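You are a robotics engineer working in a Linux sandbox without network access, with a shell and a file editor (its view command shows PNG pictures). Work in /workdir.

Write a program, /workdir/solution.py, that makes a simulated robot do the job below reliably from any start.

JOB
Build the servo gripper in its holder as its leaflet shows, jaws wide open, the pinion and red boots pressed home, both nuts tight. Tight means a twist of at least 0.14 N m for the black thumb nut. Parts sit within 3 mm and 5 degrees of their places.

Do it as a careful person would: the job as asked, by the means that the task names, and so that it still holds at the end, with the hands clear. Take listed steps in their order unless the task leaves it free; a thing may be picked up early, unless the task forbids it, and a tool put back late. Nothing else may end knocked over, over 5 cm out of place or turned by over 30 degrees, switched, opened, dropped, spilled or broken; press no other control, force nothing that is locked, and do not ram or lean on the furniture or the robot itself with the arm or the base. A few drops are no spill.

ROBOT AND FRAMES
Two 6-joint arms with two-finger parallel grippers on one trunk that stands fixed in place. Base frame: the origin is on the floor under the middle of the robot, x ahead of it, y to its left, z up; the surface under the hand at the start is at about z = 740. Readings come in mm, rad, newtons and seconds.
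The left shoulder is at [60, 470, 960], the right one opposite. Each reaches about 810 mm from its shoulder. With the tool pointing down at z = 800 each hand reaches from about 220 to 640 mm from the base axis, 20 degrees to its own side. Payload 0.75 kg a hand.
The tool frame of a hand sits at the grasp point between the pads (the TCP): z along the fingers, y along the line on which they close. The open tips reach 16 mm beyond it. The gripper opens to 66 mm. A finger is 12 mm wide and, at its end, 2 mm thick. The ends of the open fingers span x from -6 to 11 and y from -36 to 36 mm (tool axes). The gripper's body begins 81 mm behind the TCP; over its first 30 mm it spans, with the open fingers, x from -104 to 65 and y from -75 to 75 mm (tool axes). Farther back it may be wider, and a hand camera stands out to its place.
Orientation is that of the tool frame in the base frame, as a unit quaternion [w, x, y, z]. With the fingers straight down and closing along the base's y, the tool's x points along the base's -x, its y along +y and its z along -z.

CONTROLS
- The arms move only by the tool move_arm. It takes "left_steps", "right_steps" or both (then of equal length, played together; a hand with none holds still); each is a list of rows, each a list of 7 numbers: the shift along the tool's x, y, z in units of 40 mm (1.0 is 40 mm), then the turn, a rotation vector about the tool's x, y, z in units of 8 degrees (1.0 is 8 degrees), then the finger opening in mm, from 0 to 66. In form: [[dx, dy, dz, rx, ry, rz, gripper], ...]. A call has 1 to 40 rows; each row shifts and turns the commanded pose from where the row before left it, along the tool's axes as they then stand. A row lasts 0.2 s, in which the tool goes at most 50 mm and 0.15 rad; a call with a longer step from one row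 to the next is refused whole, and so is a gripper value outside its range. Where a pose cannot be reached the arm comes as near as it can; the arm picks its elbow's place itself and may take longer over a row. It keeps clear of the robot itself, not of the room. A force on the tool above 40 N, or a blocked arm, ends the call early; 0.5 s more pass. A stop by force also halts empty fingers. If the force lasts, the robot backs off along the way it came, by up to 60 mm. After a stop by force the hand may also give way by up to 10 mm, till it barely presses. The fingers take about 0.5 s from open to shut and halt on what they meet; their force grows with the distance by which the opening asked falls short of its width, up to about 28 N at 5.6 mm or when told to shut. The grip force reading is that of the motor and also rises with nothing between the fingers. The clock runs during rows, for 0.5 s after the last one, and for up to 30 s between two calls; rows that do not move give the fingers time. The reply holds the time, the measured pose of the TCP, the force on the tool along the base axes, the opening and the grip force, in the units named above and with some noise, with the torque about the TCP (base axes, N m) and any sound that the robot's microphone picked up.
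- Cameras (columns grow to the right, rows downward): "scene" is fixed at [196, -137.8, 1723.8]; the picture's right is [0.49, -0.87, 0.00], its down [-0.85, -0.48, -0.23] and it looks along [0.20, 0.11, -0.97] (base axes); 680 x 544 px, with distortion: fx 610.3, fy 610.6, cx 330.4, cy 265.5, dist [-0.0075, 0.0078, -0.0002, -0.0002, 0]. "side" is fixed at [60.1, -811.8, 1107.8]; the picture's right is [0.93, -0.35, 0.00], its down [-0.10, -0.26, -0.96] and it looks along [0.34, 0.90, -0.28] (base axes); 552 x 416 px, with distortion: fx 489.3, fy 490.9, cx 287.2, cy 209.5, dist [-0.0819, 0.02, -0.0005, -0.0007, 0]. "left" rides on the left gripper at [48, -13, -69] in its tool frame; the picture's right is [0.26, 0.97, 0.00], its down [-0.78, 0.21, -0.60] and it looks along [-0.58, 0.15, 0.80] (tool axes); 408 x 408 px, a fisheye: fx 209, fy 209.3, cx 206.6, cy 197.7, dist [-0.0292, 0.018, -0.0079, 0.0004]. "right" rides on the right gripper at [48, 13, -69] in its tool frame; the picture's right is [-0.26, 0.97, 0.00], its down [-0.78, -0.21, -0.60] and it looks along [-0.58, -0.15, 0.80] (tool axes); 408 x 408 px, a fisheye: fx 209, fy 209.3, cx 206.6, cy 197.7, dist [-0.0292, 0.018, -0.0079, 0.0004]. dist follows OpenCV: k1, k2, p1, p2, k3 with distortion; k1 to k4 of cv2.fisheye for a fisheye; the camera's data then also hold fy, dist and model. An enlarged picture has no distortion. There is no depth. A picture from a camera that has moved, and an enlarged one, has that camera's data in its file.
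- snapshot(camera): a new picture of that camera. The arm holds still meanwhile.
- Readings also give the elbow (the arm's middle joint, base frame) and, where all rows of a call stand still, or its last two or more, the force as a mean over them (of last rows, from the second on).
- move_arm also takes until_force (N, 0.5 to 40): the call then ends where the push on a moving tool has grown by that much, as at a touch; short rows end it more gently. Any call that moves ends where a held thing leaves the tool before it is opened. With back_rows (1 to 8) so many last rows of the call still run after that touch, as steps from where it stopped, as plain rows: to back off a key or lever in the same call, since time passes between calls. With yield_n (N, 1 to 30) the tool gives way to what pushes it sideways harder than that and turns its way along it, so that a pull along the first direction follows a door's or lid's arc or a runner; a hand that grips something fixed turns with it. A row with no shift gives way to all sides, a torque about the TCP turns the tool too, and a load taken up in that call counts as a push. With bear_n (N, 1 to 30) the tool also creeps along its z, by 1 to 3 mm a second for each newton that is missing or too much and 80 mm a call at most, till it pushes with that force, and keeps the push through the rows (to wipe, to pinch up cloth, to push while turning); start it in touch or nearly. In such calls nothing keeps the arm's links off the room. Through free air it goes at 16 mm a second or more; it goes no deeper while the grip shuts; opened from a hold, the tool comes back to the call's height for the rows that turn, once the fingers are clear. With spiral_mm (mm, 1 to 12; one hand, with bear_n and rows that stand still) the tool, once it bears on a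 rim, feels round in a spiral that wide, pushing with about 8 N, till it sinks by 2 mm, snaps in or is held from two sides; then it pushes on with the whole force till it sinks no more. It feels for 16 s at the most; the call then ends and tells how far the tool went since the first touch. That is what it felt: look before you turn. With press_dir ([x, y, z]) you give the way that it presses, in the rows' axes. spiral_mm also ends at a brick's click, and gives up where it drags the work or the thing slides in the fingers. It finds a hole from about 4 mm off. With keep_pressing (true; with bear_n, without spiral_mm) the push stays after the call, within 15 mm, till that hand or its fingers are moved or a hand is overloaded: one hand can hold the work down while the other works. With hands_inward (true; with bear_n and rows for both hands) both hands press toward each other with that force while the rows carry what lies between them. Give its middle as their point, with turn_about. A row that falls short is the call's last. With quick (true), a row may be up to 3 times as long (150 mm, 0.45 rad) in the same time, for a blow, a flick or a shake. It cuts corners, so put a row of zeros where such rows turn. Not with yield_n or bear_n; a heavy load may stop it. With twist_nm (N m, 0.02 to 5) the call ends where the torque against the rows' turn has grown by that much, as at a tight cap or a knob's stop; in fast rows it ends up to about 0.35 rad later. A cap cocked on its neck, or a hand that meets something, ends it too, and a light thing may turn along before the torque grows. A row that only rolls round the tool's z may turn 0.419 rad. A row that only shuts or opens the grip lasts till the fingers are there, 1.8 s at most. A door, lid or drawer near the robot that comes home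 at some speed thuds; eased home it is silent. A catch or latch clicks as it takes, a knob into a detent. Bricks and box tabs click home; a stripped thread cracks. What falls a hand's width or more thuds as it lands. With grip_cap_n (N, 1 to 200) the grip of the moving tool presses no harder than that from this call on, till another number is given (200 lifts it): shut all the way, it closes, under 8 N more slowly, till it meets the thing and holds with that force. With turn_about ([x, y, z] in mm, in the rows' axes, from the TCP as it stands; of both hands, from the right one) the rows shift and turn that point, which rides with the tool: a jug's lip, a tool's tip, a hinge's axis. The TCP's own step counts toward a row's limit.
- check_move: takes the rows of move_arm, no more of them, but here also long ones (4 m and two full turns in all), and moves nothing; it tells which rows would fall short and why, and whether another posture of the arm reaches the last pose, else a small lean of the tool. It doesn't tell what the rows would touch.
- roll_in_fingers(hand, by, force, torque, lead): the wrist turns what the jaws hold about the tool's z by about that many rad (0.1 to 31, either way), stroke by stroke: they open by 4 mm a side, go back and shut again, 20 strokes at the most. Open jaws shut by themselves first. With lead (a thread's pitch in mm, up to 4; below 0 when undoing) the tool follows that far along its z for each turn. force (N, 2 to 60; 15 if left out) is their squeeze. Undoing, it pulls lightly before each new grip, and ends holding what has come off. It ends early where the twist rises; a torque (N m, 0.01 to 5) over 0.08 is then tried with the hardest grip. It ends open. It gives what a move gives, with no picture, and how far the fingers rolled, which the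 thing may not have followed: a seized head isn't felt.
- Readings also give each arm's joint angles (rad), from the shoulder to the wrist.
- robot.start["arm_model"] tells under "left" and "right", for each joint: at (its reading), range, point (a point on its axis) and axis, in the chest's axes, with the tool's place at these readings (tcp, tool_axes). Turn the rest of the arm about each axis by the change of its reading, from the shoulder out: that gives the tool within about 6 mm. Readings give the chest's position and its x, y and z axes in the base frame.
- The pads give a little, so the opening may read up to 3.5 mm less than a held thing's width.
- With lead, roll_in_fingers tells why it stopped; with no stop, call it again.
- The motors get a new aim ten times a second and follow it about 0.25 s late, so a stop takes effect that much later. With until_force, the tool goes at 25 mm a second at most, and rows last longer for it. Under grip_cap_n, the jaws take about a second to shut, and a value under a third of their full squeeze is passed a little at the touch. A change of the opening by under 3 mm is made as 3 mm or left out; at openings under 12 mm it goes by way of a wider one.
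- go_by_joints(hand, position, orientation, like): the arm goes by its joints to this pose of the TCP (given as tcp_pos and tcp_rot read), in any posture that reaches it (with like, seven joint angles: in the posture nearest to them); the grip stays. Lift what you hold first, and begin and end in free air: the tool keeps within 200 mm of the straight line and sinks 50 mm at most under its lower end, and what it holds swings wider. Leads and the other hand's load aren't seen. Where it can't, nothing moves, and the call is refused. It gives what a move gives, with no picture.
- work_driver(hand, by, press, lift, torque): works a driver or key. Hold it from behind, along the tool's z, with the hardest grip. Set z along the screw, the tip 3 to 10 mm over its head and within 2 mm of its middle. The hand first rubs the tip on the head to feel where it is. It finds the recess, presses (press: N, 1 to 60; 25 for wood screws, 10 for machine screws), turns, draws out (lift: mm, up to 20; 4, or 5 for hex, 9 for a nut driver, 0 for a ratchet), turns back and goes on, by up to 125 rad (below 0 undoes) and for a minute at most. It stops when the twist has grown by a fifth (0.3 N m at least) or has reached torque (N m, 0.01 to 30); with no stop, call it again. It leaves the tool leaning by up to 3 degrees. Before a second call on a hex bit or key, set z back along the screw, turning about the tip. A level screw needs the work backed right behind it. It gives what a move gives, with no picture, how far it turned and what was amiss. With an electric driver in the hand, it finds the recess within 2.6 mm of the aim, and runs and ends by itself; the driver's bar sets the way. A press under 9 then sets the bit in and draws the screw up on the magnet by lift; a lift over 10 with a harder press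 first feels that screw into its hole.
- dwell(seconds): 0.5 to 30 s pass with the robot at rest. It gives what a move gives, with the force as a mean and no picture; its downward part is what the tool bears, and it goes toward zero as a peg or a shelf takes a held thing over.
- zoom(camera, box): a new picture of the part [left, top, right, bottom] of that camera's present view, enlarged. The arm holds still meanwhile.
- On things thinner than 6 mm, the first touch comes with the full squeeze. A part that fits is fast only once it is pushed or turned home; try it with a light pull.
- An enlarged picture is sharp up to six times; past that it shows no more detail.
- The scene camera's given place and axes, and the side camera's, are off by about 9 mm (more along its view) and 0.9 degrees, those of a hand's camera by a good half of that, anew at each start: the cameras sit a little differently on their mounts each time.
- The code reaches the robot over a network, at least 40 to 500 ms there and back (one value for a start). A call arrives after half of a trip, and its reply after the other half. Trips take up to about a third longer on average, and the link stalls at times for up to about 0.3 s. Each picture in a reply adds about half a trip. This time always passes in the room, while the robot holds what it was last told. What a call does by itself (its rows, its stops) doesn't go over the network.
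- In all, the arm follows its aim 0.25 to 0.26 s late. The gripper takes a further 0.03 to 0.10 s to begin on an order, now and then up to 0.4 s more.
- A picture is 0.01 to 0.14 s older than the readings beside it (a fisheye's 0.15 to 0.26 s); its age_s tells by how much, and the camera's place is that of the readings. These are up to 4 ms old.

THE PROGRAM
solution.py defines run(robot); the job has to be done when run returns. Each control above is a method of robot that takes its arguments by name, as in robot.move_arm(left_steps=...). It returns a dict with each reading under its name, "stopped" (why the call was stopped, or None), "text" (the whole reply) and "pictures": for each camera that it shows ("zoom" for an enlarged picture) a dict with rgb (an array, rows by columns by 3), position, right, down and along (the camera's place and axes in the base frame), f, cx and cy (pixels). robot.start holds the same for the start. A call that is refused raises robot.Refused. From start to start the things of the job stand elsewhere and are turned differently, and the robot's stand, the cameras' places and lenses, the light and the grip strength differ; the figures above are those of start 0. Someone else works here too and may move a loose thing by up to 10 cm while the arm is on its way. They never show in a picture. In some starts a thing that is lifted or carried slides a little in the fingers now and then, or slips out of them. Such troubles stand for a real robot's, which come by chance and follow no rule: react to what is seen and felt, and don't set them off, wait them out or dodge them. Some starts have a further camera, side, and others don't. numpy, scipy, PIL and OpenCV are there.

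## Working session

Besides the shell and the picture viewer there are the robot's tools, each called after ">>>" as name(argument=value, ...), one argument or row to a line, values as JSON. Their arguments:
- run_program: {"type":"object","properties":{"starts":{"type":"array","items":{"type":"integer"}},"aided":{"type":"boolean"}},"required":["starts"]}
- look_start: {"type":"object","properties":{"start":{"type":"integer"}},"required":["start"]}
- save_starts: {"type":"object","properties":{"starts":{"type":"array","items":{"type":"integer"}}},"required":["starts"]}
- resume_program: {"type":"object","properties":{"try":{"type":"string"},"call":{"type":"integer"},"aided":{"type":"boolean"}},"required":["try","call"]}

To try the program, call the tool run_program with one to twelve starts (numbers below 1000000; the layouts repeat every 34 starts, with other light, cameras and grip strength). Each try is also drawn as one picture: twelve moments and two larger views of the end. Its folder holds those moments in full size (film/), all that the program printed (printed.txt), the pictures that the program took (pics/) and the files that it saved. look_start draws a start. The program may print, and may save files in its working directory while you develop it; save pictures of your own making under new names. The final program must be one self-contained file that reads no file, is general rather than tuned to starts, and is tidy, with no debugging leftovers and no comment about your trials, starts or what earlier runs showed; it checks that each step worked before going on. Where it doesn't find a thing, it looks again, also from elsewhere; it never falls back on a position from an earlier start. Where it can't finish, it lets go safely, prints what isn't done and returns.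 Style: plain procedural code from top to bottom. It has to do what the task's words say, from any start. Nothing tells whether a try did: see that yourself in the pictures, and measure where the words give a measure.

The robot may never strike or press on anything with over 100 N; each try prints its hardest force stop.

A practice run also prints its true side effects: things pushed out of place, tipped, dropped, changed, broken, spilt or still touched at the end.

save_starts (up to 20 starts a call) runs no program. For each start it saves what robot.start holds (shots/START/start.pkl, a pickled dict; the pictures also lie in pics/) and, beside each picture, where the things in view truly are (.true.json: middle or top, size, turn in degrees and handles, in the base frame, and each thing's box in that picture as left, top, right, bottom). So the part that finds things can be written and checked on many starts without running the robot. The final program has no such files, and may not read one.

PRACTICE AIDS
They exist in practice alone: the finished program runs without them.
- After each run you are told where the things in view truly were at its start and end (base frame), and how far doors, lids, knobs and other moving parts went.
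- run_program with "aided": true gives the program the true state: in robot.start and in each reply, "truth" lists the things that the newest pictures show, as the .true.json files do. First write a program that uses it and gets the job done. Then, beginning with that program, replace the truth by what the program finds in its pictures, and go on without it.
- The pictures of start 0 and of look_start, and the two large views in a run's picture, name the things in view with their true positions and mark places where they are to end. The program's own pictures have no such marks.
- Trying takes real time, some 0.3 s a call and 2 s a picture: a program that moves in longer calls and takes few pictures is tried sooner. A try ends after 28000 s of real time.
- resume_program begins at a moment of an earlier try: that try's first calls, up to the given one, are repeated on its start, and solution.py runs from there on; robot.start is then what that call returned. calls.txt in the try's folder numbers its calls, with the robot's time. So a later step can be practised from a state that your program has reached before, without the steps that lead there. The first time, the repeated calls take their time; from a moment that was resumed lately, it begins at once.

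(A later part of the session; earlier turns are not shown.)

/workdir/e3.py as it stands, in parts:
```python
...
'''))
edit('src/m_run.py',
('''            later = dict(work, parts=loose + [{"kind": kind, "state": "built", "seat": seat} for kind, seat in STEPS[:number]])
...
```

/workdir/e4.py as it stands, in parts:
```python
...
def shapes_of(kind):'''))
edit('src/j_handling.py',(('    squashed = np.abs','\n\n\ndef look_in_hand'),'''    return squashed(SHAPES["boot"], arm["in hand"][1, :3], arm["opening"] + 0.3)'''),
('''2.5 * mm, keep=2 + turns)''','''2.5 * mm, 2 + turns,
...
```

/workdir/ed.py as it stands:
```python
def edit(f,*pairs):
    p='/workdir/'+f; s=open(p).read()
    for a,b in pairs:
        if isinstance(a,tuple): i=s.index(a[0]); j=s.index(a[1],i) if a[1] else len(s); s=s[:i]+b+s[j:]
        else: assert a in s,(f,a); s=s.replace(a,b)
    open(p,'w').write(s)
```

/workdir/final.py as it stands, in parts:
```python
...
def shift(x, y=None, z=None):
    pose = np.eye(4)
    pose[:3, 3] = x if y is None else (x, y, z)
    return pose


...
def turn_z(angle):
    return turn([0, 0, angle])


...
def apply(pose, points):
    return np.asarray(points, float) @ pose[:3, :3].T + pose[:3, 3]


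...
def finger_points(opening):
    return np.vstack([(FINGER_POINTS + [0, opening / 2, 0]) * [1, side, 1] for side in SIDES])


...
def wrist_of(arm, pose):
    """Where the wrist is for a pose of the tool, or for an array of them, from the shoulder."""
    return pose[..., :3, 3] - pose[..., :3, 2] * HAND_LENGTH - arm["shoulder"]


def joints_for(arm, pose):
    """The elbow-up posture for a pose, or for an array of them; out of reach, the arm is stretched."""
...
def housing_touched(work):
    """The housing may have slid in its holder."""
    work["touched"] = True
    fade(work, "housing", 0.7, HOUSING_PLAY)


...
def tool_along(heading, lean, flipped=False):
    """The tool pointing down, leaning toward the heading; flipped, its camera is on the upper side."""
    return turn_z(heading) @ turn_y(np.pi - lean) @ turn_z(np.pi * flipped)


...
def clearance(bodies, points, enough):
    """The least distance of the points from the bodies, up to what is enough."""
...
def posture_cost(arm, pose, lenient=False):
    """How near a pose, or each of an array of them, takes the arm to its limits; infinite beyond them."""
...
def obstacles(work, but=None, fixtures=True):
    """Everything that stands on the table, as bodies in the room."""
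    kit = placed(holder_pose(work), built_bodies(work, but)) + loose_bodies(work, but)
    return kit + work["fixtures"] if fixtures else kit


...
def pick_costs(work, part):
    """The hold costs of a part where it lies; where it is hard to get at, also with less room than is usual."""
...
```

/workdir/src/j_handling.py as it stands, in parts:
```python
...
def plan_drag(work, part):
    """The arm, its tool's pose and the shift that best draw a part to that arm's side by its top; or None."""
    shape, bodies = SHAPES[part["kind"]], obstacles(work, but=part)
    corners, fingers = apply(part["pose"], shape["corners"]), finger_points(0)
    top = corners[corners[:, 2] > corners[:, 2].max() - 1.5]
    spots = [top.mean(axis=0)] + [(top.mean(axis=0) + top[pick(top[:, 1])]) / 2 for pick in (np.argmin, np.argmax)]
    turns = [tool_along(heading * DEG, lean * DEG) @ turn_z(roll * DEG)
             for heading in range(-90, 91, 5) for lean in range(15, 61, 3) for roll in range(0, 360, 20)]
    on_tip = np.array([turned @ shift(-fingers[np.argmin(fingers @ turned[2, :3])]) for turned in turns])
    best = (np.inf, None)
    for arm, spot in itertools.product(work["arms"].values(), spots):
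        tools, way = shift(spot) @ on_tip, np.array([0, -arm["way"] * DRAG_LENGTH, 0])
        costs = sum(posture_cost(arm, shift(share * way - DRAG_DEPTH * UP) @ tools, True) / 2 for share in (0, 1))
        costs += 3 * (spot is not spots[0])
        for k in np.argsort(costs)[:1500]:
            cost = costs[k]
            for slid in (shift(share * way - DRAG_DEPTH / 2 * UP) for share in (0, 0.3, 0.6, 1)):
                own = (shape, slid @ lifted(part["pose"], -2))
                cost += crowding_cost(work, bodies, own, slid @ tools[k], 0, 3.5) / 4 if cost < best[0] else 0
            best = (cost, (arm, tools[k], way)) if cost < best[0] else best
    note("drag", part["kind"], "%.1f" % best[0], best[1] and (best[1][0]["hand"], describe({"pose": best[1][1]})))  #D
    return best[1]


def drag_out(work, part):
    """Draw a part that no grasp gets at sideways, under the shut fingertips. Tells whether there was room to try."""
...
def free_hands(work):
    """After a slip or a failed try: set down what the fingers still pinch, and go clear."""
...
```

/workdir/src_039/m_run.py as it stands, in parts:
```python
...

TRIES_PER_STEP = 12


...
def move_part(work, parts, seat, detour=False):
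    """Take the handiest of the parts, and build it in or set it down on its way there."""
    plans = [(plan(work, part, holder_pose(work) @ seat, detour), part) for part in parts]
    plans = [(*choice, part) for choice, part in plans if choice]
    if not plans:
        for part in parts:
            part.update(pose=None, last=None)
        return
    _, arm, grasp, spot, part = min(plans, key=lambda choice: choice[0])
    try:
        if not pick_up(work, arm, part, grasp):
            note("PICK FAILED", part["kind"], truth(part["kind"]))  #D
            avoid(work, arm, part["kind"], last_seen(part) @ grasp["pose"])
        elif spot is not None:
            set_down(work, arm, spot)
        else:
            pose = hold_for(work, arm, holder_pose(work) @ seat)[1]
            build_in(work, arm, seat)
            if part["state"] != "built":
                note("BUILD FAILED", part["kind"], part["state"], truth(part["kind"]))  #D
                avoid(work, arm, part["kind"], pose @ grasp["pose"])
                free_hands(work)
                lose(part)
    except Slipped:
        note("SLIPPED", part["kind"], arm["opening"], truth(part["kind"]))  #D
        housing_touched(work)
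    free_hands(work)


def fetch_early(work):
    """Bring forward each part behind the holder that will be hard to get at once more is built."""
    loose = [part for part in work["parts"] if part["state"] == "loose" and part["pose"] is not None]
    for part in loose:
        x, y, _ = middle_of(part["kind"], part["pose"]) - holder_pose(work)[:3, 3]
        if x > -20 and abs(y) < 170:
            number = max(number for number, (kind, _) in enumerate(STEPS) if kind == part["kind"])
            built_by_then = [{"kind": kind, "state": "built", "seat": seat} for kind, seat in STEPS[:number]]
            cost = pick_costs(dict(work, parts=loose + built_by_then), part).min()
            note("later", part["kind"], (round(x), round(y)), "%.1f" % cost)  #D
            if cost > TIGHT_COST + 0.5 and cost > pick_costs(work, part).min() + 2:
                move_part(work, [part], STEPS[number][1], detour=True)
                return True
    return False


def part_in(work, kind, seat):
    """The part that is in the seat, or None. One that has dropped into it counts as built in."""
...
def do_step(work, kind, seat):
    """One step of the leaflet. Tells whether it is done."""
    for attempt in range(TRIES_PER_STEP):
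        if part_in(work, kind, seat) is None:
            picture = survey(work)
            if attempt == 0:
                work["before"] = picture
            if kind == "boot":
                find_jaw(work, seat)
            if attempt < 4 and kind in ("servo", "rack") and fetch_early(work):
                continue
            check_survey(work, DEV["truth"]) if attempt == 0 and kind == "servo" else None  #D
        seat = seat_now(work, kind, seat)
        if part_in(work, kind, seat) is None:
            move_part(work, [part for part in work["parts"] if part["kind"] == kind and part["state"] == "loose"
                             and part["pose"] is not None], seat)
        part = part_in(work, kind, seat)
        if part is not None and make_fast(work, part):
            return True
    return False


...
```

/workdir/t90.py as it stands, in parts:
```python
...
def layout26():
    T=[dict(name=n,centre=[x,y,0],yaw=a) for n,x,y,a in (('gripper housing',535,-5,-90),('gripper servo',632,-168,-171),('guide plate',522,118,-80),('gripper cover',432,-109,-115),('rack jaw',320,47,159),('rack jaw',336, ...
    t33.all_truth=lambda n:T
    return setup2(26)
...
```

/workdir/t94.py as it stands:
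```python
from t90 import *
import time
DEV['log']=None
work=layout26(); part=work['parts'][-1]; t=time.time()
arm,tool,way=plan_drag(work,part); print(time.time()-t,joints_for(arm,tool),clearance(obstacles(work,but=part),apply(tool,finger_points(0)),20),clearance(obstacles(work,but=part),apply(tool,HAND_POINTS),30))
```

```bash
cd /workdir && cat src/c_models.py; cat src/l_nuts.py; cat t93.py
```

```text
# ---------------------------------------------------------------------------
# The kit and the gripper. A part's frame has z up as it is built in, from its underside.
# ---------------------------------------------------------------------------

SIDES = (-1, 1)
STUD_Y = 33.0
TOOTH = 2 * np.pi / 24


def mirrored(side, near, far):
    return sorted([side * near, side * far])


def housing_shape():
    """The origin is on the table under the servo's shaft."""
    pieces = [block(-42, -10.6, -42, 42, 4, 32.7), block(30.6, 42, -42, 42, 4, 32.7)]
    for side in SIDES:
        pieces += [block(-42, 42, *mirrored(side, 10.6, 42), 4, 32.7),
                   block(-42, 42, *mirrored(side, 27, 42), 32.7, 45),
                   cylinder(0, side * STUD_Y, 3, 45, 72.5, rims=())]
    marks = [circle(0, side * STUD_Y, 2.7, 72.7) for side in SIDES]
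    marks.append(outline(rectangle(-10.6, 30.6, -10.6, 10.6), 32.7))
    return make_shape(pieces, marks, hidden=[block(-12, 32, -12, 12, 4, 7)])


def holder_shape():
    """The tray that the housing stands in, with a millimetre of play."""
    pieces = []
    for side in SIDES:
        pieces += [block(-48, 48, *mirrored(side, 43.3, 48), 0, 18),
                   block(*mirrored(side, 43.3, 48), -48, 48, 0, 18),
                   block(*mirrored(side, 48, 57.5), -47.7, 47.7, 0, 3)]
    return make_shape(pieces, [circle(side * 53.5, y, 3.7, 3.3) for side in SIDES for y in (-35.8, 35.8)])


def servo_shape():
    pieces = [block(-19.75, 19.75, -9.85, 9.85, 0.3, 34.9), block(-26.7, 26.7, -8.9, 8.9, 25.1, 27.4),
              cylinder(-9.9, 0, 3, 35.9, 41.8, rims=())]
    holes = [circle(a * 24.1, b * 4.95, 1.8, 27.4) for a in SIDES for b in SIDES]
    return make_shape(pieces, holes + [circle(-9.9, 0, 3, 41.8)] * 3)


def plate_shape():
    pieces, marks = [rounded_slab(50, 42, 5, 0, 4)], [circle(0, 0, 7.4, 4)]
    for side in SIDES:
        pieces += [block(-50, 50, *mirrored(side, 20.4, 24.6), 4, 12),
                   block(*mirrored(side, 46.5, 50), -20.4, 20.4, 4, 10),
                   cylinder(0, side * STUD_Y, 8, 4, 12)]
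        pieces += [block(*mirrored(end, 15, 46.5), *mirrored(side, 8.8, 11.2), 4, 5.5) for end in SIDES]
        marks.append(circle(0, side * STUD_Y, 3.3, 12))
    return make_shape(pieces, marks)


def pinion_shape():
    marks = [circle(0, 0, 5.2, 25.1)]
    for tooth in range(24):
        flanks = [[11.0, -1.0, 12.15], [13.15, -0.35, 12.15], [13.15, 0.35, 12.15], [11.0, 1.0, 12.15]]
        a, b, c, d = apply(turn_z(tooth * TOOTH), flanks)
        marks += [segment(a, b), segment(c, d)]
    pieces = [cylinder(0, 0, 6.12, 12.15, 24.2), cylinder(0, 0, 12.85, 4.3, 12.05, rims=())]
    return make_shape(pieces, marks, hidden=[cylinder(0, 0, 6, 0, 4.3)])


def rack_shape():
    """The origin is under the post's middle; the bar runs along -x with its teeth toward -y."""
    pieces = [block(-6, 6, -8, 8, 0, 48.8), block(-56, 6, 12, 20, 0, 7.6), block(-6, 6, 8, 12, 2.5, 7.6)]
    return make_shape(pieces, [outline(rectangle(-4.8, 4.8, -6.8, 6.8), 50)])


def cover_shape():
    holes = [circle(0, 0, 6.5, 8)] + [circle(0, side * STUD_Y, 3.3, 8) for side in SIDES]
    return make_shape([rounded_slab(18, 42, 8, 0, 8)], holes)


def nut_shape():
    pieces = [cylinder(0, 0, 10.7, 7, 14.9, rims=(1,)), cylinder(0, 0, 6.75, 0, 7, rims=(0,))]
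    return make_shape(pieces, [circle(0, 0, 9.6, 16), circle(0, 0, 3.4, 0)])


def boot_shape():
    x, y = 9.25, 11.25
    mouth, seam = outline(rectangle(1.7 - x, x - 1.7, 1.7 - y, y - 1.7), 0), outline(rectangle(-x, x, -y, y), 20.8)
    return make_shape([block(-x, x, -y, y, 0, 23.7)], [mouth, seam])


def finger_shape(side):
    """One finger of the shut gripper, in the tool frame."""
    mirror = np.array([1, side, 1])
    tip = np.array([[-0.9, 0, 16], [9.3, 0, 16], [9.3, 0.1, 16], [-0.9, 0.1, 16]])
    middle = np.array([[-14.4, 3.7, -22], [16.3, 3.7, -22], [16.3, 19.4, -22], [-14.4, 19.4, -22]])
    root = [(16.3, -22), (25, -31), (28, -38), (27, -44), (21, -50), (21, -81), (-22, -81), (-22, -45), (-14.4, -22)]
    root = np.array([[min(x, most), y, z] for x, z in root for y, most in ((4.5, 19), (15, 28), (24, 28))])
    return make_shape([loft(tip * mirror, middle * mirror)], hidden=[{"corners": root * mirror}])


SHAPES = {"holder": holder_shape(), "housing": housing_shape(), "servo": servo_shape(), "plate": plate_shape(),
          "pinion": pinion_shape(), "rack": rack_shape(), "cover": cover_shape(), "nut": nut_shape(),
          "boot": boot_shape()}
FINGERS = {side: finger_shape(side) for side in SIDES}


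def surface_points(corners, gap):
    """Points on a convex solid, its corners and edges first, so that each spot on it has one within the gap."""
    weights = np.array([(a, b, 30 - a - b) for a in range(31) for b in range(31 - a)]) / 30
    triangles, points = corners[ConvexHull(corners).simplices], list(corners)
    for shares in (weights[weights.min(axis=1) == 0], weights):
        surface = (shares @ triangles).reshape(-1, 3)
        gaps = np.linalg.norm(surface[:, None] - points, axis=2).min(axis=1)
        while gaps.max() > gap:
            points.append(surface[np.argmax(gaps)])
            gaps = np.minimum(gaps, np.linalg.norm(surface - points[-1], axis=1))
    return np.array(points)


def hand_points():
    """The gripper's bar, its two camera housings and the wrist."""
    solids = [block(-25, 25, -76, 76, -110, -80), block(38, 65, -25, 25, -86, -57),
              block(-104, -62, -23, 23, -125, -87), block(-45, 32, -32, 32, -235, -110)]
    return np.vstack([surface_points(solid["corners"], gap) for solid, gap in zip(solids, (7, 7, 10, 18))])


TIP = np.array([4.2, 0.0, 15.0])
HAND_POINTS = hand_points()
HAND_CORNERS = HAND_POINTS[ConvexHull(HAND_POINTS).vertices]
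FINGER_POINTS = np.vstack([surface_points(piece, gap) for piece, gap in zip(FINGERS[1]["pieces"], (3, 6))])


def finger_points(opening):
    return np.vstack([(FINGER_POINTS + [0, opening / 2, 0]) * [1, side, 1] for side in SIDES])


def finger_bodies(tool, opening):
    return [(FINGERS[side], tool @ shift(0, side * opening / 2, 0)) for side in SIDES]


# ---------------------------------------------------------------------------
# Running a nut down. The studs lie too far off for a hand that points straight
# down, so the leaning hand swings about the stud's axis, stroke by stroke.
# ---------------------------------------------------------------------------

PITCH, STROKE_GAP, TIGHT_TWIST = 1.0, 4.5, 0.14
STROKE_ANGLES = -np.arange(144) * 2.5 * DEG
POST_EDGES = block(-6, 6, -8, 8, 28, 49.5)["edges"][::2, :3]

# Grasps for the strokes. The high ones keep the fingers farther from the jaws' posts.
STROKE_GRASPS = (grasps_in(np.eye(4), [(0, 0, 8, 0, 21.4, 0)], np.arange(0, 56, 5))
                 + grasps_in(np.eye(4), [(2, 0, 10, 0, 21.4, 1.0)], np.arange(25, 51, 2.5)))


def post_room(work, tools, width):
    """For each pose of the tool, how far its fingers stay from the jaws' posts, shut and open."""
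    posts = np.vstack([apply(holder_pose(work) @ part["seat"], POST_EDGES) for part in work["parts"]
                       if part["kind"] == "rack" and part["state"] == "built"])
    points = (posts - tools[:, None, :3, 3]) @ tools[:, :3, :3]
    points[..., 1] = np.abs(points[..., 1])
    rooms = [depth_outside(FINGERS[1]["solids"], points.reshape(-1, 3) - [0, half, 0])
             for half in (width / 2 - 0.5, width / 2 + STROKE_GAP)]
    return np.minimum(*rooms).reshape(len(tools), -1).min(axis=1)


def stroke_runs(work, arm, pose, grasp, room, reach=np.inf):
    """Over two clockwise turns of a nut's pose, the unbroken runs of angles at which the grasp works."""
    nut = (SHAPES["nut"], pose)
    bodies = [body for body in obstacles(work) if body[0] is not nut[0] or np.linalg.norm((body[1] - pose)[:2, 3]) > 10]
    tools = np.array([pose @ turn_z(angle) @ grasp["pose"] for angle in STROKE_ANGLES])
    works = (posture_cost(arm, tools) < 6) & (post_room(work, tools, grasp["width"]) > room)
    works &= np.linalg.norm(wrist_of(arm, tools), axis=1) < reach
    for k in np.nonzero(works[::2])[0] * 2:
        works[k:k + 2] &= crowding_cost(work, bodies, nut, tools[k], grasp["width"] + 2 * STROKE_GAP) < 6
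    joints, runs = joints_for(arm, tools), [[]]
    for turns, k in itertools.product((0, 1), range(len(tools))):
        if not works[k] or np.abs(joints[k] - joints[k - 1]).max() > 0.13:
            runs.append([])
        if works[k]:
            runs[-1].append(STROKE_ANGLES[k] - 2 * np.pi * turns)
    return runs


def stroke_range(work, arm, pose, grasp, room, reach=np.inf):
    return np.array(max(stroke_runs(work, arm, pose, grasp, room, reach), key=len))


def in_rows(angles):
    """A run of angles, thinned out to one for each row."""
    return np.linspace(angles[0], angles[-1], (len(angles) + 1) // 3 + 1)


def best_stroke(work, pose):
    """The arm, the grasp and the angles for the widest strokes, up to half a turn; None if there is no room for any."""
    for room, reach, enough in ((3.5, 590, 12), (2.5, 592, 10), (1.2, 593, 7), (0.5, 595, 5), (0.5, np.inf, 3)):
        choices = [(arm, grasp, stroke_range(work, arm, pose, grasp, room, reach))
                   for arm in work["arms"].values() for grasp in STROKE_GRASPS]
        choices = [choice for choice in choices if len(choice[2]) > enough]
        note(room, sorted([(len(r) * 2.5 - 2.5, a["hand"][0], round(np.arccos(-g["pose"][2, 2]) / DEG, 1), round(apply(g["pose"], TIP)[0])) for a, g, r in choices])[::-1][:6])  #D
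        if choices:
            merits = [np.log(min(len(angles), 85)) - 0.2 * grasp["cost"] for _, grasp, angles in choices]
            arm, grasp, angles = choices[np.argmax(merits)]
            return arm, grasp, in_rows(angles[max(len(angles) - 73, 0) // 2:][:73])
    return None


def stroke_path(arm, pose, grasp, angles):
    """Joint angles for the hand to follow the nut through these turns, down its thread."""
    poses = [lifted(pose, (angle - angles[0]) * PITCH / (2 * np.pi)) @ turn_z(angle) for angle in angles]
    return np.array([reachable_joints(arm, turned @ grasp["pose"]) for turned in poses])


def start_thread(work, arm, seat):
    """Turn the nut that has just been set on its stud as far as the hand goes."""
    pose = holder_pose(work) @ lifted(seat, seat_miss(work, arm, seat)[2] - 3)
    angles = in_rows(np.append(0.0, stroke_runs(work, arm, lifted(pose, 3), arm["grasp"], 2.0)[0][1:85]))
    note("start thread", angles[[0, -1]] / DEG, truth("nut"))  #D
    follow(work, arm, stroke_path(arm, pose, {"pose": inverse(arm["in hand"])}, angles))
    note("started", arm["force"].round(), arm["torque"], truth("nut"))  #D


def feel_stroke(work, arm, path, step, idle=None):
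    """Follow a stroke so many rows at a time. Gives the twist after each piece, and whether the nut was firm.

    It is firm when the twist exceeds that of the idle stroke, or when the fingers walk off it.
    """
    twists = []
    for first in range(1, len(path), step):
        piece = path[first:first + step]
        stopped = follow(work, arm, piece)
        twists.append(arm["torque"][2])
        walked = np.linalg.norm(miss(work, arm, tool_pose(arm, piece[-1]))[0][:2])
        note("  piece", "%.2f idle %.2f walked %.1f" % (twists[-1], -9 if idle is None else idle[len(twists) - 1], walked), arm["opening"], arm["force"].round(), [t[1] for t in truth("nut")], [t[3][0] for t in truth("nut")], [t[0][1] for t in truth("rack")])  #D
        if idle is not None and (stopped or walked > 4 or twists[-1] - idle[len(twists) - 1] > TIGHT_TWIST):
            return twists, True
    return twists, False


def tighten(work, part, firm_strokes):
    """Turn a nut down till so many strokes in a row have found it firm. Tells whether it is tight on its seat."""
    stroke = best_stroke(work, holder_pose(work) @ part["seat"])
    if stroke is None:
        return False
    arm, grasp, angles = stroke
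    opening, drop = grasp["width"] + 2 * STROKE_GAP, (angles[0] - angles[-1]) * PITCH / (2 * np.pi)

    def nut_pose(height):
        return holder_pose(work) @ lifted(part["seat"], height)

    def tool_at(height, angle):
        return nut_pose(height) @ turn_z(angle) @ grasp["pose"]

    make_room(work, arm)
    travel(work, arm, tool_at(34, angles[0]), opening)
    look_at_housing(work, arm["hand"])
    height = part["height"]
    note("tighten", arm["hand"], describe(grasp), angles[[0, -1]] / DEG, height)  #D
    sink(work, arm, tool_at(height, angles[0]), (12, 4, 0))
    idle, firm, turned = None, 0, 0.0
    while firm < firm_strokes and turned < part["height"] + 3.5:
        if not any(settle(work, arm, tool_at(height, angles[0]), ()) for _ in range(3)):
            break
        near_seat = height < 2.0
        if near_seat and idle is None:
            idle = feel_stroke(work, arm, stroke_path(arm, nut_pose(height), grasp, angles), 4)[0]
            reached = len(angles) - 1
        else:
            arm["bound"] = True
            if not -4.5 < grip(work, arm, "nut") - grasp["width"] < 1.5:
                break
            level = height - miss(work, arm, tool_at(height, angles[0]))[0][2] - 1.5
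            path = stroke_path(arm, nut_pose(level), grasp, angles)
            twists, is_firm = feel_stroke(work, arm, path, 4 if near_seat else len(path), idle)
            reached = min(4 * len(twists), len(angles) - 1) if near_seat else len(angles) - 1
            firm = firm + 1 if is_firm else 0
            turned += drop * max(reached / (len(angles) - 1), 0.3)
            height = max(height - drop * reached / (len(angles) - 1), 0)
            set_grip(work, arm, opening)
            arm["bound"] = False
        if firm < firm_strokes:
            if np.abs(miss(work, arm, tool_at(height, angles[reached]))[0][:2]).max() > 2.5:
                nudge(work, arm, tool_at(height, angles[reached]))
            follow(work, arm, stroke_path(arm, nut_pose(height), grasp, angles)[reached - 1::-1])
            note("back", miss(work, arm, tool_at(height, angles[0]))[0].round(1), arm["force"].round(), [t[1] for t in truth("nut")])  #D
    let_go(work, arm, grasp["width"] + 1)
    housing_touched(work)
    off = look_at_seated(work, arm["hand"], part)
    peek(work, "tightened")  #D
    part["height"] = height if off is None else max(off[2], 0)
    if not is_seated("nut", off) and firm < firm_strokes:
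        lose(part)
    return firm >= firm_strokes and part["height"] < 2.5
from t87 import *
def best(work,p,mode):
    bodies=obstacles(work); out=-9.9; t0=table_height(work)
    for arm in work['arms'].values():
        rolls={'level':(0,180),'tilt':[r+f for r in range(-60,61,15) for f in(0,180)],'drag':range(0,360,15)}[mode]
        T=np.array([shift(*p,t0+(17 if mode=='drag' else 12))@tool_along(h*DEG,l*DEG)@turn_z(r*DEG)@shift(-TIP) for h in range(-90,91,5) for l in np.arange(20,66,2.5) for r in rolls])
        T=T[posture_cost(arm,T,True)<12]
        T=T[(T[:,2,:3]@HAND_CORNERS.T+T[:,2,3:]).min(1)>t0+9]
        for t in T:
            if mode=='tilt' and abs(t[2,1])>.66: continue
            tilt=np.arcsin(abs(t[2,1])); f=apply(t,finger_points(0 if mode=='drag' else 21.4*np.cos(tilt)+8*np.sin(tilt)+7))
            if f[:,2].min()<t0+.5: continue
            fr=clearance(bodies,f,6)
            if fr>out: out=max(out,min(fr,clearance(bodies,apply(t,HAND_POINTS),12)/2))
            if out>=6: return out
    return out
hx,hy=float(sys.argv[1]),float(sys.argv[2]); work=world(hx,hy,sys.argv[3])
for dx in (120,100,80):
    print(dx,'  '.join('%3.0f/%3.0f/%3.0f'%tuple(best(work,(hx+dx,hy+dy),m) for m in('level','tilt','drag')) for dy in range(55,-1,-10)),flush=True)
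```

```bash
cd /workdir && cat src/k_steps.py; cat dev_solution.py; ls
```

```text
# ---------------------------------------------------------------------------
# Building in
# ---------------------------------------------------------------------------

JAW_OPEN, BOOT_HEIGHT = 39.6, 29.6

# The leaflet's steps in their order, with each part's seat in the housing's frame.
STEPS = [("servo", shift(10, 0, 7.7)), ("plate", shift(0, 0, 45)), ("pinion", shift(0, 0, 45.5)),
         ("rack", shift(JAW_OPEN, 0, 49)), ("rack", turn_z(np.pi) @ shift(JAW_OPEN, 0, 49)), ("cover", shift(0, 0, 57)),
         ("nut", shift(0, STUD_Y, 65)), ("nut", shift(0, -STUD_Y, 65)),
         ("boot", shift(JAW_OPEN, 0, 49 + BOOT_HEIGHT)), ("boot", turn_z(np.pi) @ shift(JAW_OPEN, 0, 49 + BOOT_HEIGHT))]

# For each kind: how high over its seat it first touches, how far it has to sink from there to be in,
# and how high and at how many degrees it may stand once it is let go.
ENTRY = {"servo": 25.5, "plate": 28, "pinion": 4.5, "rack": 9, "cover": 16, "nut": 8, "boot": 20.5}
ENTERED = {kind: 4.2 for kind in ENTRY} | {"pinion": 2.6}
STANDS_HIGH = {kind: 2.8 for kind in ENTRY} | {"plate": 5.5, "pinion": 4.5, "nut": 9.5, "boot": 14}
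LEANS = {kind: 4.5 for kind in ENTRY} | {"plate": 8, "nut": 9, "boot": 9}

# Where the fingertips may press a part home, and with how many newtons, one after the other.
PRESS_POINTS = {kind: [(0, 0, SHAPES[kind]["high"][2])] for kind in ("pinion", "boot")}
PRESS_POINTS["plate"] = [(x, y, 4) for x in (-26, 26) for y in (-STUD_Y, 0, STUD_Y)]
PRESS_FORCES = {kind: (10, 15, 20, 24, 28, 31) for kind in PRESS_POINTS} | {"plate": (8, 12)}

# For each kind: how truly it has to be aimed in mm, and how far from its middle that still counts.
FITS = {"servo": (0.3, 20), "plate": (0.25, 33), "pinion": (0.25, 12), "rack": (0.3, 35), "cover": (0.25, 33),
        "nut": (0.25, 0), "boot": (0.5, 10)}
OFFSETS = [(0, 0), (0, 0), (0.8, 0), (-0.8, 0), (0, 0.8), (0, -0.8), (1.1, 1.1), (-1.1, -1.1), (1.1, -1.1), (-1.1, 1.1)]


def over_seat(work, arm, seat, height):
    return carrying_to(arm, lifted(holder_pose(work) @ seat, height))


def seat_miss(work, arm, seat):
    """How the held part lies against its seat, along the holder's axes."""
    pose = inverse(holder_pose(work)) @ true_tool(work, arm) @ arm["in hand"]
    return np.concatenate([pose[:3, 3] - seat[:3, 3], to_six(pose @ inverse(seat))[3:]])


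def look_at_built(work, camera, part, heights=(0,)):
    """How a part that was built in lies against its seat, along the seat's axes, or None if it is not seen there."""
    kind, pose = part["kind"], holder_pose(work) @ part["seat"]
    slides = 12 if kind in ("rack", "boot") else 2
    view = take_view(work, camera, swept(apply(pose, SHAPES[kind]["corners"]), heights), 6 + slides)
    to_camera = inverse(true_camera(work, view))
    screens = hand_screens(work, view) + placed(to_camera @ holder_pose(work), built_bodies(work, but=part))
    pivot = to_camera @ pose
    starts = [about(pivot, shift(along, 0, height))
              for height in heights for along in ((0, -6, 6) if slides > 2 else (0,))]
    if kind == "plate":
        starts += [about(pivot, shift(0, 0, 2.5) @ tilt(side * 4 * DEG)) for tilt in (turn_x, turn_y) for side in SIDES]
    doubt = spread([slides, 1.0, 1.5 + max(heights)], 2)
    fit = locate(view, [(SHAPES[kind], pivot)], pivot, doubt, screens, starts, 4, 6 if kind == "plate" else 3,
                 colour_weigher(work, view, part))
    note("built", kind, camera, "found %.2f n %d" % (fit["found"], fit["count"]), six(from_six(fit["six"])))  #D
    sketch(view, "built", [(SHAPES[kind], fit["motion"] @ pivot)], screens)  #D
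    return fit["six"] if fit["found"] > EDGES_NEEDED[kind] and fit["count"] > 20 else None


def look_at_seated(work, camera, part):
    """Like look_at_built, for a part that may still stand high."""
    look_at_housing(work, camera)
    return look_at_built(work, camera, part, np.arange(0, STANDS_HIGH[part["kind"]], 3.5))


def is_seated(kind, off):
    """Whether a part that lies so far off its seat is in it, if not yet pressed or screwed home or slid open."""
    if off is None:
        return False
    along = 14 if kind in ("rack", "boot") else 2.8
    turned = abs(off[5]) if SYMMETRY[kind] <= 2 else 0
    return (abs(off[0]) < along and abs(off[1]) < 2.8 and -4 < off[2] < STANDS_HIGH[kind]
            and max(np.hypot(*off[3:5]), turned) < LEANS[kind] * DEG)


def lies_flat(off):
    return off is not None and off[2] < 1.5 and np.hypot(*off[3:5]) < 1.5 * DEG


def confirm_seated(work, arm, part):
    """Like look_at_seated. Where the first view has the part off its seat, two more views have their say."""
    offs = [look_at_seated(work, arm["hand"], part)]
    for swing in () if is_seated(part["kind"], offs[0]) else (35, -35):
        camera = go_and_look(work, (holder_pose(work) @ part["seat"])[:3, 3], swing, 100)
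        offs.append(look_at_seated(work, camera, part) if camera else None)
    seen = [off for off in offs if off is not None]
    return np.median(seen, axis=0) if len(seen) > len(offs) / 2 else None


def jaw_parts(work, seat):
    """The rack and the boot that are built in on the seat's side."""
    return [part for part in work["parts"] if part["state"] == "built" and part["kind"] in ("rack", "boot")
            and part["seat"][0, 3] * seat[0, 3] > 0]


def jaw_place(work, camera, seat):
    """Look how far out the jaw on the seat's side has slid, and keep that in mind. Gives how far, or None."""
    parts = sorted(jaw_parts(work, seat), key=lambda part: part["kind"])
    off = look_at_built(work, camera, parts[0])
    if not is_seated(parts[0]["kind"], off):
        return None
    place = min(abs((parts[0]["seat"] @ from_six(off))[0, 3]), JAW_OPEN + 1.2)
    for part in parts:
        part["seat"] = shift(np.sign(seat[0, 3]) * place - part["seat"][0, 3], 0, 0) @ part["seat"]
    return place


def find_jaw(work, seat):
    """Like jaw_place, from the scene camera and else from a hand."""
    make_room(work)
    look_at_housing(work, "scene")
    place = jaw_place(work, "scene", seat)
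    for swing in (0, 40, -40):
        camera = go_and_look(work, (holder_pose(work) @ seat)[:3, 3], swing, 100) if place is None else None
        if camera:
            look_at_housing(work, camera)
            place = jaw_place(work, camera, seat)
    return place


def seat_now(work, kind, seat):
    """A boot's seat goes with its rack."""
    if kind != "boot":
        return seat
    return shift(jaw_parts(work, seat)[0]["seat"][0, 3] - seat[0, 3], 0, 0) @ seat


def look_again(work, arm, seat, mm, degrees):
    """Look at the held part and at where it is to go. Tells whether it is still held so that it can go there."""
    seen = look_in_hand(work, arm, mm, degrees)
    look_at_housing(work, arm["hand"])
    return seen and hold_for(work, arm, holder_pose(work) @ seat)[0] < 29


def bring_over(work, arm, seat):
    """Bring the held part close over its seat. Gives the seat, turned as the hand needs it; None if it can't go in."""
    kind, (cost, pose) = arm["holds"]["kind"], hold_for(work, arm, holder_pose(work) @ seat)
    if cost > 29:
        return None
    angles = stroke_range(work, arm, lifted(pose, 5), arm["grasp"], 3.0) if kind == "nut" else []
    seat = inverse(holder_pose(work)) @ pose @ turn_z(angles[len(angles) // 4] if len(angles) else 0)
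    travel(work, arm, over_seat(work, arm, seat, ENTRY[kind] + 22))
    if not look_again(work, arm, seat, 2.5, 4):
        return None
    if kind == "boot":
        jaw_place(work, arm["hand"], seat)
        seat = seat_now(work, kind, seat)
    sink(work, arm, over_seat(work, arm, seat, ENTRY[kind]), (11,), arm["in hand"][:3, 3])
    return seat if look_again(work, arm, seat, 0.6, 1) else None


def peck(work, arm, seat, offset):
    """One try to get the held part started in its seat, so far off the seat's axis. Tells whether it went in."""
    kind, point = arm["holds"]["kind"], arm["in hand"][:3, 3]
    pose = over_seat(work, arm, shift(*offset, 0) @ seat, ENTRY[kind])
    take_aim(work, arm, pose, point, *FITS[kind])
    arm["bound"] = True
    for depth in (3.5, 6.0) if kind == "nut" else (3.5, 6.0, None):
        if depth:
            swing_by(work, arm, miss(work, arm, pose, point)[0][2] - depth, point)
        else:
            rub(work, arm, pose, point, FITS[kind][1])
        note("peck", offset, depth, six(from_six(seat_miss(work, arm, lifted(seat, ENTRY[kind])))), arm["force"].round())  #D
        if miss(work, arm, pose, point)[0][2] > ENTERED[kind]:
            return True
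    return kind == "nut"


def slide_down(work, arm, seat):
    """Lower a part that has gone in for as far as it slides. Gives its height over the seat."""
    kind, point = arm["holds"]["kind"], arm["in hand"][:3, 3]
    height, stalls = seat_miss(work, arm, seat)[2], 0
    while height > 0.3 and stalls < 3:
        before = height
        nudge(work, arm, over_seat(work, arm, seat, max(height - 6, -3.5)), point)
        height = seat_miss(work, arm, seat)[2]
        note("slid", six(from_six(seat_miss(work, arm, seat))), arm["force"].round())  #D
        if before - height < 1.5 and height < (6 if kind == "boot" else 2.5):
            break
        if before - height < 1.5:
            rub(work, arm, over_seat(work, arm, seat, 0), point, FITS[kind][1], 4.0)
            height, stalls = seat_miss(work, arm, seat)[2], stalls + 1
            note("rubbed", six(from_six(seat_miss(work, arm, seat))), arm["force"].round())  #D
    return height


def draw_out(work, arm, seat):
    """Lift the held part clear of its seat again."""
    kind, point = arm["holds"]["kind"], arm["in hand"][:3, 3]
    ease_off(work, arm)
    for up in np.arange(seat_miss(work, arm, seat)[2] + 6, ENTRY[kind], 6):
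        nudge(work, arm, over_seat(work, arm, seat, up), point)
    swing_by(work, arm, ENTRY[kind] + 5 - seat_miss(work, arm, seat)[2], point)
    arm["bound"] = False


def lower_in(work, arm, seat):
    """Get the held part into its seat. Tells whether it went down far enough."""
    kind = arm["holds"]["kind"]
    for offset in OFFSETS:
        sink(work, arm, over_seat(work, arm, seat, ENTRY[kind]), (5,), arm["in hand"][:3, 3])
        entered = peck(work, arm, seat, offset)
        housing_touched(work)
        peek(work, "peck")  #D
        if entered:
            look_again(work, arm, seat, 0.6, 1.5)
            if kind == "nut":
                entered = np.hypot(*seat_miss(work, arm, seat)[:2]) < 1.4
                note("on the stud", entered, six(from_six(seat_miss(work, arm, seat))), truth("nut"))  #D
            else:
                entered = slide_down(work, arm, seat) < STANDS_HIGH[kind]
        if entered and kind == "boot":
            look_again(work, arm, seat, 0.6, 1.5)
            entered = is_seated(kind, seat_miss(work, arm, seat))
            note("on the post", entered, six(from_six(seat_miss(work, arm, seat))), truth("boot"))  #D
        if entered:
            return True
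        draw_out(work, arm, seat)
        if not look_again(work, arm, seat, 1.0, 3):
            break
    return False


def press_till_snap(work, arm, home, point, forces, least):
    """Press harder and harder till a snap has been heard, and with so many newtons at least.

    It ends early where the point sinks past its place at the tool's home pose, and so has nothing under it.
    """
    for newtons in forces:
        if newtons > least and "snap" in work["heard"] or miss(work, arm, home, point)[0][2] > 7:
            break
        if press_down(work, arm, newtons, point):
            break
        note("pressed", newtons, apply(inverse(holder_pose(work)) @ true_tool(work, arm), point).round(1), arm["force"], repr(work["heard"]))  #D


def push_outward(work, arm, tool, seat):
    """Slide the jaw that the fingers hold against its end stop. The tool's pose is that for a jaw at JAW_OPEN."""
    for beyond in (1.5, 3.5):
        nudge(work, arm, shift(holder_pose(work)[:3, 0] * np.sign(seat[0, 3]) * beyond) @ tool)
        note("opened out", apply(inverse(holder_pose(work)), -miss(work, arm, tool)[0] + holder_pose(work)[:3, 3]).round(1), arm["force"].round())  #D


def wide_open(seat):
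    """The seat of a rack or a boot with its jaw wide open."""
    return shift(np.sign(seat[0, 3]) * JAW_OPEN - seat[0, 3], 0, 0) @ seat


def build_in(work, arm, seat):
    """Put the held part into its seat and let go of it. If it does not go in, the hand keeps it."""
    part = arm["holds"]
    kind, seat = part["kind"], bring_over(work, arm, seat)
    work["heard"] = ""
    if seat is None or not lower_in(work, arm, seat @ shift(-1.2 * (kind == "rack"), 0, 0)):
        return
    if kind in ("pinion", "boot"):
        forces = (8, 12, 16) if kind == "pinion" else (7,)
        press_till_snap(work, arm, over_seat(work, arm, seat, 0), arm["in hand"][:3, 3], forces, 16)
        ease_off(work, arm)
    if kind in ("rack", "boot"):
        seat = wide_open(seat)
        push_outward(work, arm, over_seat(work, arm, seat, seat_miss(work, arm, seat)[2] - 1), seat)
    if kind == "nut":
        start_thread(work, arm, seat)
    let_go(work, arm, max(arm["width"], arm["grasp"]["width"] - 1))
    part.update(state="built", seat=seat, pose=holder_pose(work) @ seat, snapped="snap" in work["heard"])
    peek(work, "let go")  #D
    part["off"] = confirm_seated(work, arm, part)
    part["home"] = lies_flat(part["off"]) if kind == "plate" else part["snapped"] and kind == "pinion"
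    if not is_seated(kind, part["off"]):
        lose(part)


def pressing_hand(work, part, point):
    """The arm that best presses on a point of a built part, and its tool's pose in the part's frame."""
    pose = holder_pose(work) @ part["seat"]
    own, bodies = (SHAPES[part["kind"]], lifted(pose, -2)), obstacles(work, but=part)
    grasps = grasps_in(shift(point), [(0, 0, 0, heading, 0, 0) for heading in range(0, 360, 20)], np.arange(0, 51, 10))
    choices = [(posture_cost(arm, pose @ grasp["pose"]) + 3 * grasp["cost"], arm, grasp["pose"])
               for arm in work["arms"].values() for grasp in grasps]
    choices.sort(key=lambda choice: choice[0])
    return min(choices[:40], key=lambda choice: choice[0] + crowding_cost(work, bodies, own, pose @ choice[2], 0))[1:]


def push_home(work, part):
    """Press a part that stands in its seat home with the shut fingertips, where it is highest. Tells whether it is."""
    kind = part["kind"]
    point = max(PRESS_POINTS[kind], key=lambda point: apply(from_six(part["off"]), point)[2] - 0.01 * abs(point[1]))
    arm, in_part = pressing_hand(work, part, point)
    make_room(work, arm)
    travel(work, arm, lifted(holder_pose(work) @ part["seat"] @ in_part, 38), 0)
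    off = look_at_seated(work, arm["hand"], part)
    off = np.zeros(6) if off is None else off
    tool = holder_pose(work) @ part["seat"] @ shift(off[0], 0, 0) @ in_part
    height, work["heard"] = max(apply(from_six(off), point)[2] - point[2], 0), "snap" if part["snapped"] else ""
    sink(work, arm, tool, (height + 14, height + 5))
    arm["bound"] = True
    sink(work, arm, tool, np.arange(height, -3, -3))
    press_till_snap(work, arm, tool, TIP, PRESS_FORCES[kind], 20)
    height = -miss(work, arm, tool)[0][2]
    peek(work, "pushed")  #D
    ease_off(work, arm)
    arm["bound"] = False
    housing_touched(work)
    glide(work, arm, within_reach(arm, lifted(tool, 35)), 8.0)
    note("pushed", height, repr(work["heard"]), truth(kind))  #D
    part["snapped"] = "snap" in work["heard"]
    if kind != "plate" and height > -3:
        return height < (3.0 if part["snapped"] else 0.8)
    part["off"] = confirm_seated(work, arm, part)
    if not is_seated(kind, part["off"]):
        lose(part)
    return kind == "plate" and lies_flat(part["off"])


def open_jaw(work, part):
    """Take a jaw by its post or its boot and slide it wide open."""
    holds, seated = holds_for(work, part), holder_pose(work) @ part["seat"]
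    costs = hold_costs(work, part, seated, APPROACH_GAP - 1, ("build",)) + [grasp["cost"] for _, grasp in holds]
    if costs.min() == np.inf:
        return
    arm, grasp = holds[np.argmin(costs)]
    pose = best_hold(work, arm, part["kind"], seated, grasp, obstacles(work, but=part), APPROACH_GAP - 1)[1]
    in_seat = inverse(seated) @ pose @ grasp["pose"]
    make_room(work, arm)
    travel(work, arm, lifted(pose @ grasp["pose"], LOOK_HEIGHT), min(grasp["width"] + 2 * APPROACH_GAP, WIDE_OPEN))
    look_at_housing(work, arm["hand"])
    jaw_place(work, arm["hand"], part["seat"])
    if settle(work, arm, holder_pose(work) @ part["seat"] @ in_seat, (24, 14, 5, 0)):
        arm["bound"] = True
        grip(work, arm, part["kind"])
        push_outward(work, arm, holder_pose(work) @ wide_open(part["seat"]) @ in_seat, part["seat"])
        housing_touched(work)
    let_go(work, arm, grasp["width"])


def keep_open(work, part):
    """See to it that a jaw is wide open. Tells whether it is."""
    for tries_left in (2, 1, 0):
        place = find_jaw(work, part["seat"])
        note("jaw", place, truth("rack"), truth("holder"))  #D
        if place is None:
            lose(part)
            return False
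        if place > JAW_OPEN - (0.8 if tries_left == 2 else 1.5):
            return True
        if tries_left:
            open_jaw(work, part)
    return False
import sys; sys.path.insert(0,'/workdir')
from base import *
import base
def run(robot):
    DEV['sketch']=True
    dev_run(robot,base.run)
__pycache__
base.py
build.py
dev0.py
dev_solution.py
devlib.py
drv_full.py
e1.py
e2.py
e3.py
e4.py
ed.py
exp_boot.py
exp_go.py
exp_nut.py
fake.py
final.py
final_039.py
fm.py
kin0.py
lay.py
lay2.py
lg.sh
lib0.py
lint.py
meas.py
mont.py
pic.py
pics
plot.py
pm.py
rec.py
rect.py
replay.py
runs
shots
show.py
solution.py
src
src_026
src_027
src_028
src_029
src_031
src_033
src_034
src_035
src_037
src_039
start0
stat1.py
stress.py
t1.py
t10.py
t11.py
t12.py
t13.py
t14.py
t15.py
t16.py
t17.py
t18.py
t19.py
t2.py
t20.py
t21.py
t22.py
t23.py
t24.py
t25.py
t26.py
t27.py
t28.py
t29.py
t3.py
t30.py
t31.py
t32.py
t33.py
t4.py
t40.py
t41.py
t42.py
t43.py
t44.py
t45.py
t46.py
t47.py
t48.py
t49.py
t5.py
t50.py
t51.py
t52.py
t53.py
t54.py
t55.py
t56.py
t57.py
t58.py
t59.py
t6.py
t60.py
t61.py
t62.py
t63.py
t64.py
t65.py
t66.py
t67.py
t68.py
t69.py
t7.py
t70.py
t71.py
t72.py
t73.py
t74.py
t75.py
t76.py
t77.py
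t78.py
t79.py
t8.py
t80.py
t81.py
t82.py
t83.py
t84.py
t85.py
t86.py
t87.py
t88.py
t89.py
t9.py
t90.py
t91.py
t92.py
t93.py
t94.py
v
zm.py
```

```bash
cd /workdir && cat > e5.py <<'EOF'
from ed import edit
edit('src/m_run.py',
('''TRIES_PER_STEP = 12
''','''TRIES_PER_STEP = 14
'''),
('''    """Take the handiest of the parts, and build it in or set it down on its way there."""
''','''    """Take the handiest of the parts, and build it in or set it down on its way there. Tells whether it could try."""
'''),
('''    if not plans:
        for part in parts:
            part.update(pose=None, last=None)
        return
''','''    if not plans:
        return any(pick_costs(work, part).min() == np.inf and drag_out(work, part) for part in parts)
'''),
('''        housing_touched(work)
    free_hands(work)

''','''        housing_touched(work)
    free_hands(work)
    return True

'''),
('''            if cost > TIGHT_COST + 0.5 and cost > pick_costs(work, part).min() + 2:
                move_part(work, [part], STEPS[number][1], detour=True)
                return True
''','''            if cost > TIGHT_COST + 0.5 and cost >= pick_costs(work, part).min() + 2:
                if move_part(work, [part], STEPS[number][1], detour=True):
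                    return True
'''),
('if attempt < 4 and kind','if attempt < 6 and kind'),
('''        if part_in(work, kind, seat) is None:
            move_part(work, [part for part in work["parts"] if part["kind"] == kind and part["state"] == "loose"
                             and part["pose"] is not None], seat)
''','''        found = [part for part in work["parts"] if (part["kind"], part["state"]) == (kind, "loose")
                 and part["pose"] is not None]
        if part_in(work, kind, seat) is None and not move_part(work, found, seat):
            for part in found:
                part.update(pose=None, last=None)
'''))
EOF
PYTHONPATH=. python3 e5.py && cat > t95.py <<'EOF'
from t90 import *
import time
DEV['log']=None
work=layout26(); part=work['parts'][-1]
shape, bodies = SHAPES[part["kind"]], obstacles(work, but=part)
corners, fingers = apply(part["pose"], shape["corners"]), finger_points(0)
top = corners[corners[:, 2] > corners[:, 2].max() - 1.5]
spots = [top.mean(axis=0)] + [(top.mean(axis=0) + top[pick(top[:, 1])]) / 2 for pick in (np.argmin, np.argmax)]
keys=[(heading,lean,roll) for heading in range(-90, 91, 5) for lean in range(15, 61, 3) for roll in range(0, 360, 20)]
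turns = [tool_along(h * DEG, l * DEG) @ turn_z(r * DEG) for h,l,r in keys]
on_tip = np.array([turned @ shift(-fingers[np.argmin(fingers @ turned[2, :3])]) for turned in turns])
rows=[]
for arm, (si,spot) in itertools.product(work["arms"].values(), enumerate(spots)):
    tools, way = shift(spot) @ on_tip, np.array([0, -arm["way"] * DRAG_LENGTH, 0])
    costs = sum(posture_cost(arm, shift(share * way - DRAG_DEPTH * UP) @ tools, True) / 2 for share in (0, 1))
    for k in np.nonzero(costs<14)[0]:
        fr=min(clearance(bodies,apply(shift(s*way-2*UP)@tools[k],fingers),10) for s in (0,.3,.6,1))
        if fr<1: continue
        hr=min(clearance(bodies,apply(shift(s*way-2*UP)@tools[k],HAND_POINTS),25) for s in (0,.3,.6,1))
        rows.append((round(costs[k],1),round(fr,1),round(hr,1),arm['hand'],si,keys[k],way[1],joints_for(arm,tools[k]).round(2), round(np.linalg.norm(wrist_of(arm,tools[k])))))
print(len(rows))
for r in sorted([r for r in rows if r[1]>4 and r[2]>7],key=lambda r:r[0])[:15]: print(r)
print()
for r in sorted([r for r in rows if r[1]>2.5 and r[2]>7],key=lambda r:r[0])[:8]: print(r)
EOF
python3 t95.py
```

```text
574
(np.float64(1.6), np.float64(6.3), np.float64(7.5), 'left', 2, (-55, 51, 20), np.float64(60.0), array([ 0.59,  1.16,  0.85,  0.82,  0.39, -1.37]), 574)
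(np.float64(1.7), np.float64(7.4), np.float64(9.2), 'left', 2, (-60, 54, 20), np.float64(60.0), array([ 0.56,  1.18,  0.85,  1.05,  0.45, -1.66]), 574)
(np.float64(1.8), np.float64(4.1), np.float64(14.7), 'left', 2, (-55, 48, 40), np.float64(60.0), array([ 0.6 ,  1.17,  0.8 ,  0.65,  0.44, -1.55]), 578)
(np.float64(1.8), np.float64(4.4), np.float64(14.7), 'left', 2, (-55, 48, 220), np.float64(60.0), array([0.59, 1.17, 0.82, 0.69, 0.44, 1.55]), 576)
(np.float64(1.8), np.float64(7.7), np.float64(7.7), 'left', 2, (-50, 51, 300), np.float64(60.0), array([0.6 , 1.15, 0.88, 0.75, 0.32, 0.15]), 570)
(np.float64(1.9), np.float64(4.2), np.float64(9.1), 'left', 2, (-60, 51, 220), np.float64(60.0), array([0.56, 1.19, 0.82, 0.91, 0.48, 1.27]), 577)
(np.float64(1.9), np.float64(8.9), np.float64(8.4), 'left', 2, (-55, 51, 300), np.float64(60.0), array([0.57, 1.18, 0.83, 0.83, 0.41, 0.01]), 576)
(np.float64(1.9), 10, np.float64(7.6), 'left', 2, (-50, 48, 280), np.float64(60.0), array([0.6 , 1.16, 0.83, 0.57, 0.38, 0.67]), 575)
(np.float64(2.0), np.float64(6.2), np.float64(8.0), 'left', 0, (-60, 54, 20), np.float64(60.0), array([ 0.57,  1.19,  0.82,  1.02,  0.45, -1.62]), 576)
(np.float64(2.0), np.float64(4.6), np.float64(7.5), 'left', 0, (-55, 51, 20), np.float64(60.0), array([ 0.6 ,  1.17,  0.82,  0.79,  0.4 , -1.33]), 576)
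(np.float64(2.0), np.float64(7.3), np.float64(9.7), 'left', 2, (-55, 48, 20), np.float64(60.0), array([ 0.6 ,  1.18,  0.78,  0.64,  0.46, -1.19]), 580)
(np.float64(2.0), np.float64(8.9), np.float64(8.2), 'left', 2, (-50, 48, 300), np.float64(60.0), array([0.6 , 1.17, 0.82, 0.55, 0.39, 0.34]), 577)
(np.float64(2.0), np.float64(7.9), np.float64(7.1), 'left', 2, (-45, 48, 300), np.float64(60.0), array([0.62, 1.15, 0.86, 0.38, 0.33, 0.58]), 573)
(np.float64(2.1), np.float64(7.0), np.float64(9.2), 'left', 2, (-60, 51, 20), np.float64(60.0), array([ 0.57,  1.19,  0.79,  0.87,  0.49, -1.47]), 579)
(np.float64(2.1), np.float64(4.2), np.float64(10.8), 'left', 2, (-50, 45, 40), np.float64(60.0), array([ 0.63,  1.18,  0.76,  0.39,  0.46, -1.23]), 582)

(np.float64(1.5), np.float64(3.0), np.float64(8.1), 'left', 2, (-60, 54, 40), np.float64(60.0), array([ 0.57,  1.17,  0.87,  1.08,  0.44, -2.03]), 572)
(np.float64(1.5), np.float64(3.0), np.float64(10.8), 'left', 2, (-55, 51, 40), np.float64(60.0), array([ 0.6 ,  1.15,  0.87,  0.84,  0.38, -1.73]), 572)
(np.float64(1.5), np.float64(2.9), np.float64(10.3), 'left', 2, (-55, 51, 220), np.float64(60.0), array([0.59, 1.16, 0.88, 0.88, 0.38, 1.36]), 571)
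(np.float64(1.6), np.float64(6.3), np.float64(7.5), 'left', 2, (-55, 51, 20), np.float64(60.0), array([ 0.59,  1.16,  0.85,  0.82,  0.39, -1.37]), 574)
(np.float64(1.7), np.float64(7.4), np.float64(9.2), 'left', 2, (-60, 54, 20), np.float64(60.0), array([ 0.56,  1.18,  0.85,  1.05,  0.45, -1.66]), 574)
(np.float64(1.7), np.float64(4.0), np.float64(10.6), 'left', 2, (-50, 48, 220), np.float64(60.0), array([0.61, 1.15, 0.87, 0.57, 0.36, 1.73]), 572)
(np.float64(1.8), np.float64(2.9), np.float64(11.1), 'left', 0, (-55, 51, 220), np.float64(60.0), array([0.59, 1.17, 0.86, 0.84, 0.38, 1.4 ]), 573)
(np.float64(1.8), np.float64(3.9), np.float64(14.1), 'left', 2, (-60, 51, 40), np.float64(60.0), array([ 0.57,  1.18,  0.81,  0.89,  0.48, -1.84]), 577)
```

```bash
cd /workdir && cat > e5.py <<'EOF'
from ed import edit
edit('src/j_handling.py',
('''            cost = costs[k]
            for slid''','''            cost = costs[k] + (6 - clearance(bodies, apply(tools[k], fingers), 6)) / 2
            for slid'''))
EOF
PYTHONPATH=. python3 e5.py && python3 t94.py && python3 build.py && python3 lint.py; cat base.py | head -80
```

```text
0 0 drag nut 6.4 ('left', 'at [628. 12. 759.] z [0.45 -0.54 -0.71] x [-0.17 0.73 -0.66]')
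7.923508405685425 [ 0.63  1.2   0.71  0.37  0.49 -0.85] 5.147377275814279 9.660033770405214
2812 lines; over 120: 0
unused top []
import os
os.environ.setdefault('OMP_NUM_THREADS','1'); os.environ.setdefault('OPENBLAS_NUM_THREADS','1')
import pickle,sys,glob,re
import numpy as np
for f in sorted(glob.glob('/workdir/'+os.environ.get('SRC','src')+'/*.py'))+['/workdir/devlib.py']: exec(compile(open(f).read(),f,'exec'))
from mont import mont
DEV['sketch']=False
class Still:
    def __init__(s,n): s.start=pickle.load(open(f'/workdir/shots/{n}/start.pkl','rb'))
def all_truth(n):
    import json
    T=[]
    for f in glob.glob(f'/workdir/shots/{n}/pics/*.true.json'):
        j=json.load(open(f)); T+=j if isinstance(j,list) else j['things']
    return T
```

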